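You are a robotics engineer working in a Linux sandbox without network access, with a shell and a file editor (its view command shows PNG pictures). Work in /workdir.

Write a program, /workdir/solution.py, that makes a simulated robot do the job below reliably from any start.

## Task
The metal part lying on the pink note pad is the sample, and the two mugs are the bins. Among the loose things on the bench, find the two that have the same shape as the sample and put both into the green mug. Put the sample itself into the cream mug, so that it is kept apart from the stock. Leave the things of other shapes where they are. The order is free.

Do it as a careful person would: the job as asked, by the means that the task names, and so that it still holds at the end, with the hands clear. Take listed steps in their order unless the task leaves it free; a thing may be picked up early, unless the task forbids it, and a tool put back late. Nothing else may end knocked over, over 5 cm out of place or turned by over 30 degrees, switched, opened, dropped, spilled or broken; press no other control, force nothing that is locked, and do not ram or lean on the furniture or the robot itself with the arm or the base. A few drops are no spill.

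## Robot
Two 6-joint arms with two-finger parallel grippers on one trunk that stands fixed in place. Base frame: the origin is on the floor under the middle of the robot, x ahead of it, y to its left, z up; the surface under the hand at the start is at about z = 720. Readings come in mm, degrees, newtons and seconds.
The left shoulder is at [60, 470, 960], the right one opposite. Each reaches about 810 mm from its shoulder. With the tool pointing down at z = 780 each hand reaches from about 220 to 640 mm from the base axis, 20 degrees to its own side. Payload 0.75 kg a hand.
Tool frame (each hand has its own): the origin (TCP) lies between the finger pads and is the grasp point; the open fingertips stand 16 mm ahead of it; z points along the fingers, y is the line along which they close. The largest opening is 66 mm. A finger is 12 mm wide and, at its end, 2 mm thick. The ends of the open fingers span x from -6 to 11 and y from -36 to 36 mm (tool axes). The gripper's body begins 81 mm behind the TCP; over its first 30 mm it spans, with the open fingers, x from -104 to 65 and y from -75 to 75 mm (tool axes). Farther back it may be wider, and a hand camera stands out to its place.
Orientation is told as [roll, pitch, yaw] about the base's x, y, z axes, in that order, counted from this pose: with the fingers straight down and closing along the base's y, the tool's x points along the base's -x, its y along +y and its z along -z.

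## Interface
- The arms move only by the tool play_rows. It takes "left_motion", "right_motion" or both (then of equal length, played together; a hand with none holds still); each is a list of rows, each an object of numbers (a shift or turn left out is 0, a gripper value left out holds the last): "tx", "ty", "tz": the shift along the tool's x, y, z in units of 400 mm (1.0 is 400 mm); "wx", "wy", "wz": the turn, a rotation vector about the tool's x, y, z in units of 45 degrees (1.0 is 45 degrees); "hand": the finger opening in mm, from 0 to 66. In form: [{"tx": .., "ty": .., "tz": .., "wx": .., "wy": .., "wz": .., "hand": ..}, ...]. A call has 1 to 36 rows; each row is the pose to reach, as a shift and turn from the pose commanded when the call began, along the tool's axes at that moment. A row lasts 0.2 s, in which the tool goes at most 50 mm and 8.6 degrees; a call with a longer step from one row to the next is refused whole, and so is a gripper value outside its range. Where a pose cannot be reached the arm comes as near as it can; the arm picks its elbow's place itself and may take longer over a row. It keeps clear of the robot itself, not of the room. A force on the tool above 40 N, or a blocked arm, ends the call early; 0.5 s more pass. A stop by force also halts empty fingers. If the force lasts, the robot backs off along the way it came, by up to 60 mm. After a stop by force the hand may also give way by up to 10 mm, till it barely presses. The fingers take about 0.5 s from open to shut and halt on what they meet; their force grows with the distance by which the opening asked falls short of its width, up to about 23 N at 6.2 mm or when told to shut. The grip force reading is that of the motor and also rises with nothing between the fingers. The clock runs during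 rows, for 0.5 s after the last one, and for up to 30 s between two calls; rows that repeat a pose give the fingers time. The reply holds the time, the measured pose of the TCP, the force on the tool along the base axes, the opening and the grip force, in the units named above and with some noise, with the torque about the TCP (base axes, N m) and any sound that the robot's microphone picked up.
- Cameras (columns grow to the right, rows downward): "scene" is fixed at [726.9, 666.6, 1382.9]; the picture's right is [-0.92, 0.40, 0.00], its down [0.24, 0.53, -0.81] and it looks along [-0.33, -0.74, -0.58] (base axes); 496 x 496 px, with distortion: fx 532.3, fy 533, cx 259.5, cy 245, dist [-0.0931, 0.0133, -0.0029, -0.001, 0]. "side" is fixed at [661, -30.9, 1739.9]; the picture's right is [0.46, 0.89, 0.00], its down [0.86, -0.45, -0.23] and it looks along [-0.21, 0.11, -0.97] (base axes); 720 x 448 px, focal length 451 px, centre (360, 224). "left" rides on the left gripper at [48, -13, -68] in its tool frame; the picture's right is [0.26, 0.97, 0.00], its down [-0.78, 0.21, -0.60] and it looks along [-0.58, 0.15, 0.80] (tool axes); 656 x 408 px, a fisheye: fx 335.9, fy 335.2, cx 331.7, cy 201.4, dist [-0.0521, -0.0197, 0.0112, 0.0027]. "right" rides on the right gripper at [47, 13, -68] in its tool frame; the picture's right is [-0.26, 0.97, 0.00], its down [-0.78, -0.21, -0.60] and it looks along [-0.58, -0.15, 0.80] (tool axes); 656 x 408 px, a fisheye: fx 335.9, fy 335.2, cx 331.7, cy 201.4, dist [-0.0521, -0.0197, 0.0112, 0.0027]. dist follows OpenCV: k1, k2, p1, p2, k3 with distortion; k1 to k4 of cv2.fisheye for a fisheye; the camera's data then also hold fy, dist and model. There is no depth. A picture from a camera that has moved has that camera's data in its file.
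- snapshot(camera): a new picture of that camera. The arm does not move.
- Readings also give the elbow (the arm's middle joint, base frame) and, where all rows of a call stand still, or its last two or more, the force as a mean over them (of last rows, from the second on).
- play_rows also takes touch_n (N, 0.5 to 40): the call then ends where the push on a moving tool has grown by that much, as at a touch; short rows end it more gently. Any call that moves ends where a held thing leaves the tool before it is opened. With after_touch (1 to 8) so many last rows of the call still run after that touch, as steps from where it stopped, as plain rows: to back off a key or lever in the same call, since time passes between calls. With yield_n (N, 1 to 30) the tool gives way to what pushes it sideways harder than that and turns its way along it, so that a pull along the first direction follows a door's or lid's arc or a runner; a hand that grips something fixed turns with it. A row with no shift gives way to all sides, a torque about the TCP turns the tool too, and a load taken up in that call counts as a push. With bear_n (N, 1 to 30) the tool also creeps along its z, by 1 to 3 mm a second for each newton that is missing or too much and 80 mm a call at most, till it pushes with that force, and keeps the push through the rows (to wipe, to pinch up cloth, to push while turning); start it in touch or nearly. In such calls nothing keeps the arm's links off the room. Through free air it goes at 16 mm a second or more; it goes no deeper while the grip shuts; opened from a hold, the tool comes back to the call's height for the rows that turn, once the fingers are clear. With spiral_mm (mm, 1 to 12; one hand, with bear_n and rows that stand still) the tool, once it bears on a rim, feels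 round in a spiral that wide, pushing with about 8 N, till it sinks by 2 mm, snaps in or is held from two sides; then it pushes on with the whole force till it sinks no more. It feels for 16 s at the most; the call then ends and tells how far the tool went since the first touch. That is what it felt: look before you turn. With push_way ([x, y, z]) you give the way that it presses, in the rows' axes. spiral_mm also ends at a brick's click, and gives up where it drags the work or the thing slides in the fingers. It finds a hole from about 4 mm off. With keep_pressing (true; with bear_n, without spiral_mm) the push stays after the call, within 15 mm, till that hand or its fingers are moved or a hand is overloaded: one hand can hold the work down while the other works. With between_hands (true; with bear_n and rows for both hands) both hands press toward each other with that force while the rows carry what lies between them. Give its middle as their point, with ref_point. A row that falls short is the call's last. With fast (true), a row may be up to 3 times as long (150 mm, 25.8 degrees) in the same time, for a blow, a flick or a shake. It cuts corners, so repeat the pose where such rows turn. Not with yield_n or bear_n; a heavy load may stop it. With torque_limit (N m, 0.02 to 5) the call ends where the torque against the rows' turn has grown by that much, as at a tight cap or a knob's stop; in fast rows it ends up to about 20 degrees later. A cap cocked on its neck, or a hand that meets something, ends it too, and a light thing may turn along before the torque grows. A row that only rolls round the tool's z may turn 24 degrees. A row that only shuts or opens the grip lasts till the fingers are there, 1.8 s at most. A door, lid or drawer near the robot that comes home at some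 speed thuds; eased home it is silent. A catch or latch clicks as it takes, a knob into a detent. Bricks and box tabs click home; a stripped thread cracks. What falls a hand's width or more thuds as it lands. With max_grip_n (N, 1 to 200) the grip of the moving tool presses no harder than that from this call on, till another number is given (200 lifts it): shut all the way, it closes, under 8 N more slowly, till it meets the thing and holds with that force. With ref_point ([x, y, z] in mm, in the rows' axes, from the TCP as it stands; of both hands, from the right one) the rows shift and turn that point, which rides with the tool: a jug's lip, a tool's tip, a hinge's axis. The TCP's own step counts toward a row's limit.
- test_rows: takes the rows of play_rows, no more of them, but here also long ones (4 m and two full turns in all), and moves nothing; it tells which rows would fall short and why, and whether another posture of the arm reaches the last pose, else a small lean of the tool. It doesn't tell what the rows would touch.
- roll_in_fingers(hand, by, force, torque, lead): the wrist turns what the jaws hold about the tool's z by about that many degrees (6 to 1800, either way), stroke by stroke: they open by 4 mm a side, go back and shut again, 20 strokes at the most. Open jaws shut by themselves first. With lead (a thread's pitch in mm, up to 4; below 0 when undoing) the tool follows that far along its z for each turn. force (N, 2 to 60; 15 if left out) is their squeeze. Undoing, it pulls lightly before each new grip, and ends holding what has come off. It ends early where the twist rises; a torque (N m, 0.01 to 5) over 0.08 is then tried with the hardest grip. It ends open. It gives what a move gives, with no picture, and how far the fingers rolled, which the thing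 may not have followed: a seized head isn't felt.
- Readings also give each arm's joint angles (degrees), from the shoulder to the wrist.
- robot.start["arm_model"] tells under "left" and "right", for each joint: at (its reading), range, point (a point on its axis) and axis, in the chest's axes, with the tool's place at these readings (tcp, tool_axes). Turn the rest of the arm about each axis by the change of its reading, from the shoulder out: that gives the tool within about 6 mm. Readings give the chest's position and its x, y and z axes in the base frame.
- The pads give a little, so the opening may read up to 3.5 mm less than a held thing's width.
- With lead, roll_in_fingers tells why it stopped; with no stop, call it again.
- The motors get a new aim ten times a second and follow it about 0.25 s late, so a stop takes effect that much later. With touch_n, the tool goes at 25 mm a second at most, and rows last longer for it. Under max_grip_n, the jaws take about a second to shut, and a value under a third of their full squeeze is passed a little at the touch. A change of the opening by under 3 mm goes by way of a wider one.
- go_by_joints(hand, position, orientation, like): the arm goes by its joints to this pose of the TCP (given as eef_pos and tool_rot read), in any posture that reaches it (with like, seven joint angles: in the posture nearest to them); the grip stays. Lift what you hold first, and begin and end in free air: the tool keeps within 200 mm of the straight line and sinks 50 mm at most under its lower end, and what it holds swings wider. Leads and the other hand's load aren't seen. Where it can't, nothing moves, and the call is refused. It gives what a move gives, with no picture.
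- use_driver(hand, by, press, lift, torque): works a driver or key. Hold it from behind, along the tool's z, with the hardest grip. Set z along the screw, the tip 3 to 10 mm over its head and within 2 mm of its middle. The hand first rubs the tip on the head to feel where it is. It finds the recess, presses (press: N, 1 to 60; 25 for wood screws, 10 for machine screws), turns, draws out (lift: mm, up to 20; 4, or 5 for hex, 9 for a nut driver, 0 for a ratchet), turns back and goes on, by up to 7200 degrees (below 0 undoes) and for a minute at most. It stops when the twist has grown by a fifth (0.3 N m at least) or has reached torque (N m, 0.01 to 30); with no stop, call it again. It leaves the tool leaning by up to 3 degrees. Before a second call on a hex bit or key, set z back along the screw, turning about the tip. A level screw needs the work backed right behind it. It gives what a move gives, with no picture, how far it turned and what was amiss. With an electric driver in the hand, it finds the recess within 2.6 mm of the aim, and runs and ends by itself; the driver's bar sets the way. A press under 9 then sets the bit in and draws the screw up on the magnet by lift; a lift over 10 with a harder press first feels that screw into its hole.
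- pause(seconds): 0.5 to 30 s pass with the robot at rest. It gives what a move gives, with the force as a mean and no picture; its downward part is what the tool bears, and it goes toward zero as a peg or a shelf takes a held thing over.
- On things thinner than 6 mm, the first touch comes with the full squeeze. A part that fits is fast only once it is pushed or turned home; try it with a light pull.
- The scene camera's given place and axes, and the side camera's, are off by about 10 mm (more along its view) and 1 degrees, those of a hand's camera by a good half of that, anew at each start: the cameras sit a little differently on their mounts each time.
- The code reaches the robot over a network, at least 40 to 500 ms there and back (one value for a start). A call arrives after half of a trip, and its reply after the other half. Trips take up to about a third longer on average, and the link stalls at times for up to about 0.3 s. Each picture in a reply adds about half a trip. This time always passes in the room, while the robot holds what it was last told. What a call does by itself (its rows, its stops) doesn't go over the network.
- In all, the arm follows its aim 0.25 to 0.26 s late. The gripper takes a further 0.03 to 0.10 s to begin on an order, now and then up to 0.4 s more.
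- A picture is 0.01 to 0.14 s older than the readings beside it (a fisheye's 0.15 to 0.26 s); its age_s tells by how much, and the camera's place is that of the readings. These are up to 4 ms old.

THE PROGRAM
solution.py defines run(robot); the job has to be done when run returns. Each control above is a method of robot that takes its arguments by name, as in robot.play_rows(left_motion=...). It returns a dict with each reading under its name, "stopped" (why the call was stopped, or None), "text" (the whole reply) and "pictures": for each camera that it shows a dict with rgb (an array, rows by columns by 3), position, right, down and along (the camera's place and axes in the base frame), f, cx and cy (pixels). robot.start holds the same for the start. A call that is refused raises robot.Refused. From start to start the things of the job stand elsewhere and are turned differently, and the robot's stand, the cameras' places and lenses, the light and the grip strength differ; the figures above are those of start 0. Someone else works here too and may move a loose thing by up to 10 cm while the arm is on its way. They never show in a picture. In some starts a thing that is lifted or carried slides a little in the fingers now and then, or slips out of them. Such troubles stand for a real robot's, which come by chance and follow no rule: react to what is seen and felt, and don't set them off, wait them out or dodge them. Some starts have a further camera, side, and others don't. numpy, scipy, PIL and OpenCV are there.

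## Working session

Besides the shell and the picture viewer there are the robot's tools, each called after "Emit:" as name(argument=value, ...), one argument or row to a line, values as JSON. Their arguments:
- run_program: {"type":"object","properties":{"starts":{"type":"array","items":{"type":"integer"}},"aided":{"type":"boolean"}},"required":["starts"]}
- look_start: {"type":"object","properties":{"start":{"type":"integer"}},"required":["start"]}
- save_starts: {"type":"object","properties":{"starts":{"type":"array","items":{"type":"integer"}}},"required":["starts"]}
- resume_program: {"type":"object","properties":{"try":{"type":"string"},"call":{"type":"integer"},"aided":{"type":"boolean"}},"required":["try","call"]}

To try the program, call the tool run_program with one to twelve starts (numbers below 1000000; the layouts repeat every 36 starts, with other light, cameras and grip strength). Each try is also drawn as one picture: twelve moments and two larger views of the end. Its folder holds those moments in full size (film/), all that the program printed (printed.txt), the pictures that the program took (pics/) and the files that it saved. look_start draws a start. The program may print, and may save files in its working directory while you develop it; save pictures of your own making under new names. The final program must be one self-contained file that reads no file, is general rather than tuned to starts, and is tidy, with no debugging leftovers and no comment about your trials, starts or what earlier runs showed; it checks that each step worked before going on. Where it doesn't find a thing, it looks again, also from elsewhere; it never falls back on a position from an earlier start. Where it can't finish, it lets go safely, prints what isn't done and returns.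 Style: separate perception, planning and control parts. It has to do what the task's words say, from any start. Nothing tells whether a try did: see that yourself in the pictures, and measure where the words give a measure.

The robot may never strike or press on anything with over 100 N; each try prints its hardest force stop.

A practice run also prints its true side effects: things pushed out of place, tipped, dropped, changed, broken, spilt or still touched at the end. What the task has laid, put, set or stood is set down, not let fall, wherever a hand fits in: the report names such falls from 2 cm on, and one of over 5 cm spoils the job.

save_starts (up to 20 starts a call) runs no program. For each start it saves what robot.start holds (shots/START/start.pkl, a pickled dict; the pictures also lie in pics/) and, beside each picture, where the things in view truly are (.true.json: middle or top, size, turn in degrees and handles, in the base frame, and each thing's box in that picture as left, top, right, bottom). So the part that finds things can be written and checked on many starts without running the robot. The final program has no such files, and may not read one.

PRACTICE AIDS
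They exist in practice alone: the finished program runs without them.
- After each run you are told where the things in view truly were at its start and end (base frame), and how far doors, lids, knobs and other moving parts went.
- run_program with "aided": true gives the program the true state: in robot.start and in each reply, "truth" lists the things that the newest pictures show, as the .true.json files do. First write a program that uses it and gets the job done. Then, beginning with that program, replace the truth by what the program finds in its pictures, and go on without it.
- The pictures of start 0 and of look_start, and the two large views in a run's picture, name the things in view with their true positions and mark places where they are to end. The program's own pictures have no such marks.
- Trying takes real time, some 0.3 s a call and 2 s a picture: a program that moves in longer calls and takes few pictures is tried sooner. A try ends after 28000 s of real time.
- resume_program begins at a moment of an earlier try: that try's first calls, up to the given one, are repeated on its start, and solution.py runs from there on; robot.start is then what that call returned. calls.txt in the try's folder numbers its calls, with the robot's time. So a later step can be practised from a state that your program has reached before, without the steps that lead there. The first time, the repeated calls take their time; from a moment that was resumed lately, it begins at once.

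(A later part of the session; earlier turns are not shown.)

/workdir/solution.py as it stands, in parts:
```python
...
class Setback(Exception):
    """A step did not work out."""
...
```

```bash
cd /workdir && python3 - <<'E'
import json,glob
fs=sorted(glob.glob('runs/057_start1154/pics/*.json'))
for f in fs[:32]:
    d=json.load(open(f))
    print(f.split('/')[-1], [round(v) for v in d['position']], [round(v,2) for v in d['along']])
E
grep -n "import\|open(" solution.py | head -20; grep -n -i "trial\|debug\|start [0-9]\|truth\|TODO" solution.py | head; python3 -m pyflakes solution.py 2>&1 | head
```

```text
000_left.json [316, 198, 1110] [0.57, 0.16, -0.81]
000_right.json [292, -86, 1098] [0.57, -0.16, -0.81]
000_scene.json [708, -261, 1599] [-0.45, 0.28, -0.85]
000_side.json [310, -158, 2105] [-0.03, 0.14, -0.99]
004_left.json [451, 380, 1090] [0.05, 0.29, -0.96]
008_left.json [455, 205, 1077] [0.3, 0.1, -0.95]
012_left.json [491, 193, 1048] [0.04, 0.36, -0.93]
015_left.json [516, 204, 1023] [0.61, -0.27, -0.75]
019_left.json [455, 199, 1050] [0.36, -0.23, -0.9]
022_left.json [209, 76, 1068] [0.46, 0.15, -0.88]
027_left.json [269, 293, 1080] [0.04, -0.29, -0.96]
031_left.json [433, 61, 1070] [-0.24, -0.2, -0.95]
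034_left.json [396, 126, 1036] [-0.48, -0.32, -0.82]
040_right.json [450, -381, 1089] [0.04, -0.29, -0.96]
044_right.json [454, -206, 1076] [0.29, -0.1, -0.95]
047_right.json [490, -193, 1048] [0.04, -0.37, -0.93]
051_right.json [516, -202, 1023] [0.61, 0.26, -0.75]
054_right.json [456, -198, 1049] [0.35, 0.24, -0.91]
058_right.json [209, -75, 1068] [0.46, -0.15, -0.88]
063_right.json [268, -290, 1080] [0.03, 0.29, -0.96]
067_right.json [430, -59, 1069] [-0.24, 0.2, -0.95]
070_right.json [392, -122, 1036] [-0.48, 0.31, -0.82]
074_right.json [464, -162, 942] [-0.45, 0.22, -0.87]
077_right.json [422, -310, 889] [-0.19, 0.86, -0.48]
081_right.json [495, -189, 1043] [-0.01, 0.46, -0.89]
085_right.json [386, -77, 991] [0.47, -0.46, -0.75]
090_right.json [448, -263, 990] [0.58, 0.55, -0.6]
094_right.json [386, -162, 868] [0.13, 0.32, -0.94]
111_right.json [294, -198, 913] [0.63, 0.35, -0.69]
116_right.json [342, -59, 909] [0.38, -0.68, -0.63]
122_right.json [390, -160, 868] [0.11, 0.4, -0.91]
137_left.json [409, 79, 922] [0.56, -0.82, -0.13]
6:import copy
7:import itertools
8:from dataclasses import dataclass, field, replace
10:import cv2
11:import numpy as np
12:from scipy import ndimage, sparse
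13:from scipy.optimize import least_squares, linear_sum_assignment
14:from scipy.sparse.csgraph import connected_components, dijkstra
15:from scipy.sparse.linalg import spsolve
16:from scipy.spatial.transform import Rotation
575:    def fit(self, views, pose_of, spread, tolerances, trials=200, start=0.0):
581:            steps = random.multivariate_normal(0 * spread, scatter, trials)
582:            values = np.vstack([kept, kept[random.integers(len(kept), size=trials)] + steps])
584:            kept = values[np.argsort(-scores)[:trials // 14]]
python3.13: No module named pyflakes
```

```bash
cd /workdir && python3 - <<'E'
from PIL import Image, ImageDraw
import numpy as np
n=['058','063','074','077','081','085']
W=Image.new('RGB',(656*2,408*3))
for i,k in enumerate(n):
    im=Image.open(f'runs/057_start1154/pics/{k}_right.png').convert('RGB')
    im=Image.fromarray((255*(np.asarray(im)/255.)**0.6).astype('uint8'))
    ImageDraw.Draw(im).text((5,5),k,fill='yellow')
    W.paste(im,(656*(i%2),408*(i//2)))
W.save('dev/m1154.png')
E
```

```text
(no output)
```

View /workdir/dev/m1154.png

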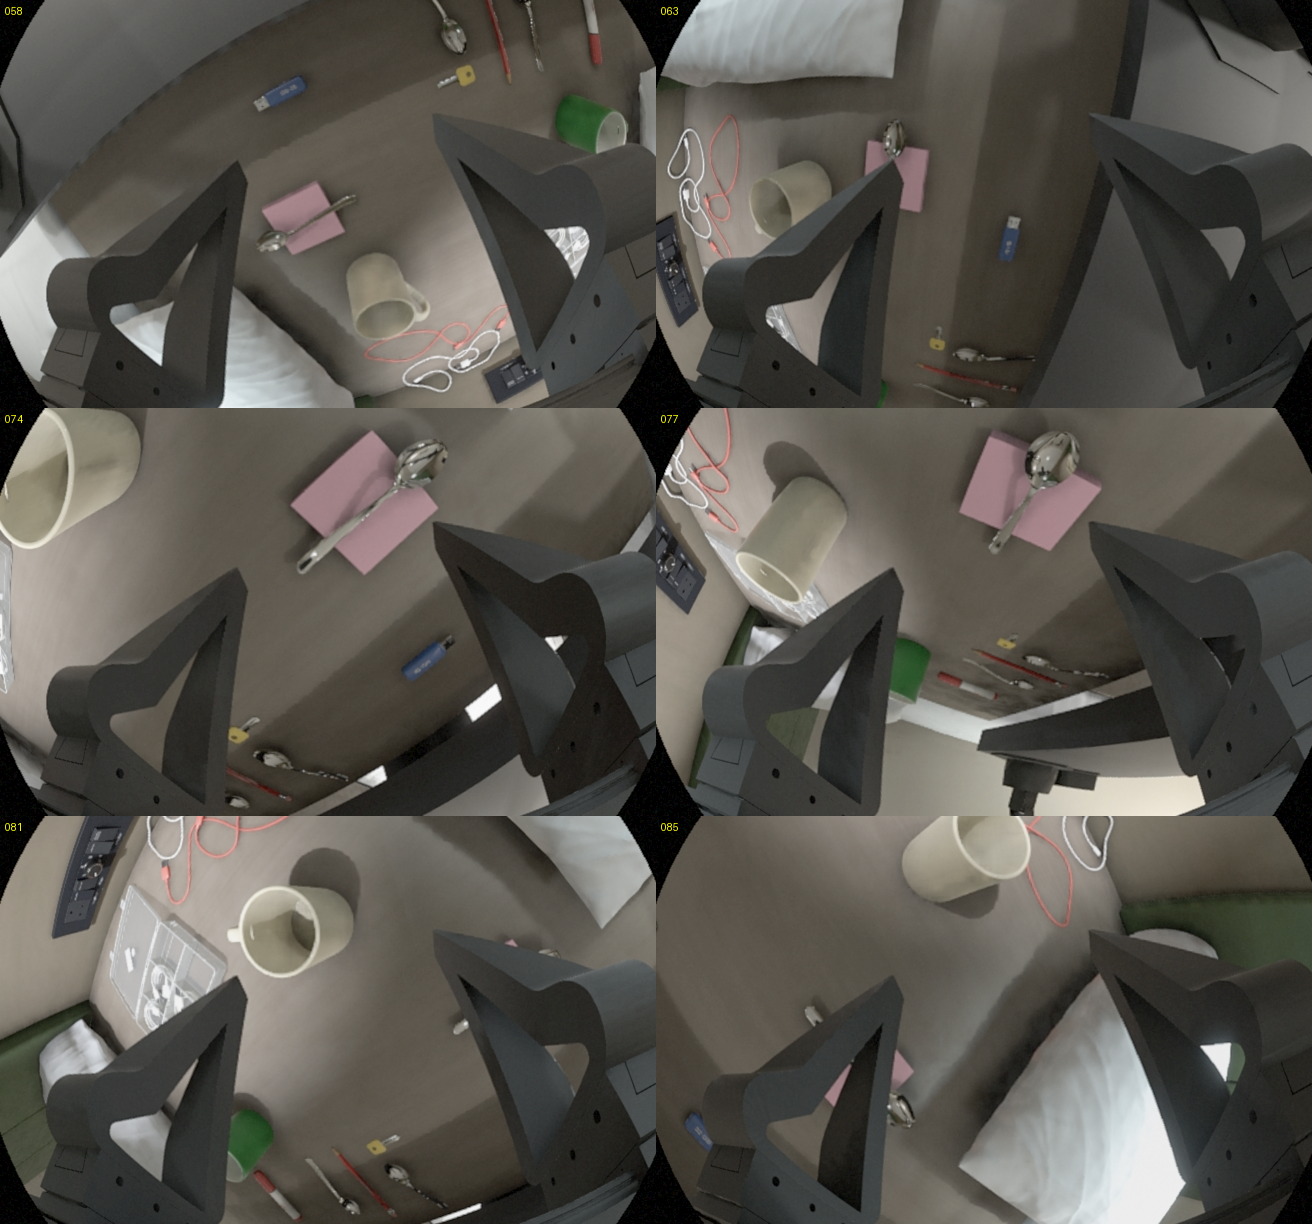

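```bash
cd /workdir && md5sum solution.py && md5sum runs/05[4-7]_start*/solution.py | awk '{print $1}' | sort | uniq -c && for d in runs/05[4-7]_start*; do s=$(grep -c "^Setback.*\(left the tool\|0.0 mm apart\)" $d/printed.txt); o=$(grep "^Setback" $d/printed.txt | grep -vc "left the tool\|0.0 mm apart"); n=$(grep -c "^Done" $d/printed.txt); echo "$(basename $d) slips=$s other=$o done=$n"; done | awk '{print} {split($2,a,"="); t+=a[2]; if(a[2]>0)k++} END{print "slips",t,"in",k,"tries"}' | grep -v "slips=0 other=0 done=3"
```

```text
80057e209c7bddc2202f2e8390767dc8  solution.py
     36 80057e209c7bddc2202f2e8390767dc8
054_start1125 slips=0 other=1 done=3
054_start1126 slips=1 other=0 done=3
054_start1131 slips=1 other=0 done=3
054_start1133 slips=0 other=1 done=3
055_start1135 slips=1 other=0 done=3
055_start1136 slips=2 other=2 done=3
055_start1137 slips=1 other=0 done=3
055_start1138 slips=0 other=1 done=3
056_start1143 slips=0 other=1 done=3
056_start1146 slips=2 other=0 done=3
056_start1147 slips=1 other=1 done=3
056_start1150 slips=1 other=1 done=3
057_start1151 slips=1 other=0 done=3
057_start1152 slips=0 other=3 done=3
057_start1153 slips=2 other=0 done=3
057_start1154 slips=1 other=0 done=3
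057_start1155 slips=0 other=1 done=3
057_start1158 slips=0 other=1 done=3
057_start1159 slips=0 other=1 done=3
slips 14 in 11 tries
```

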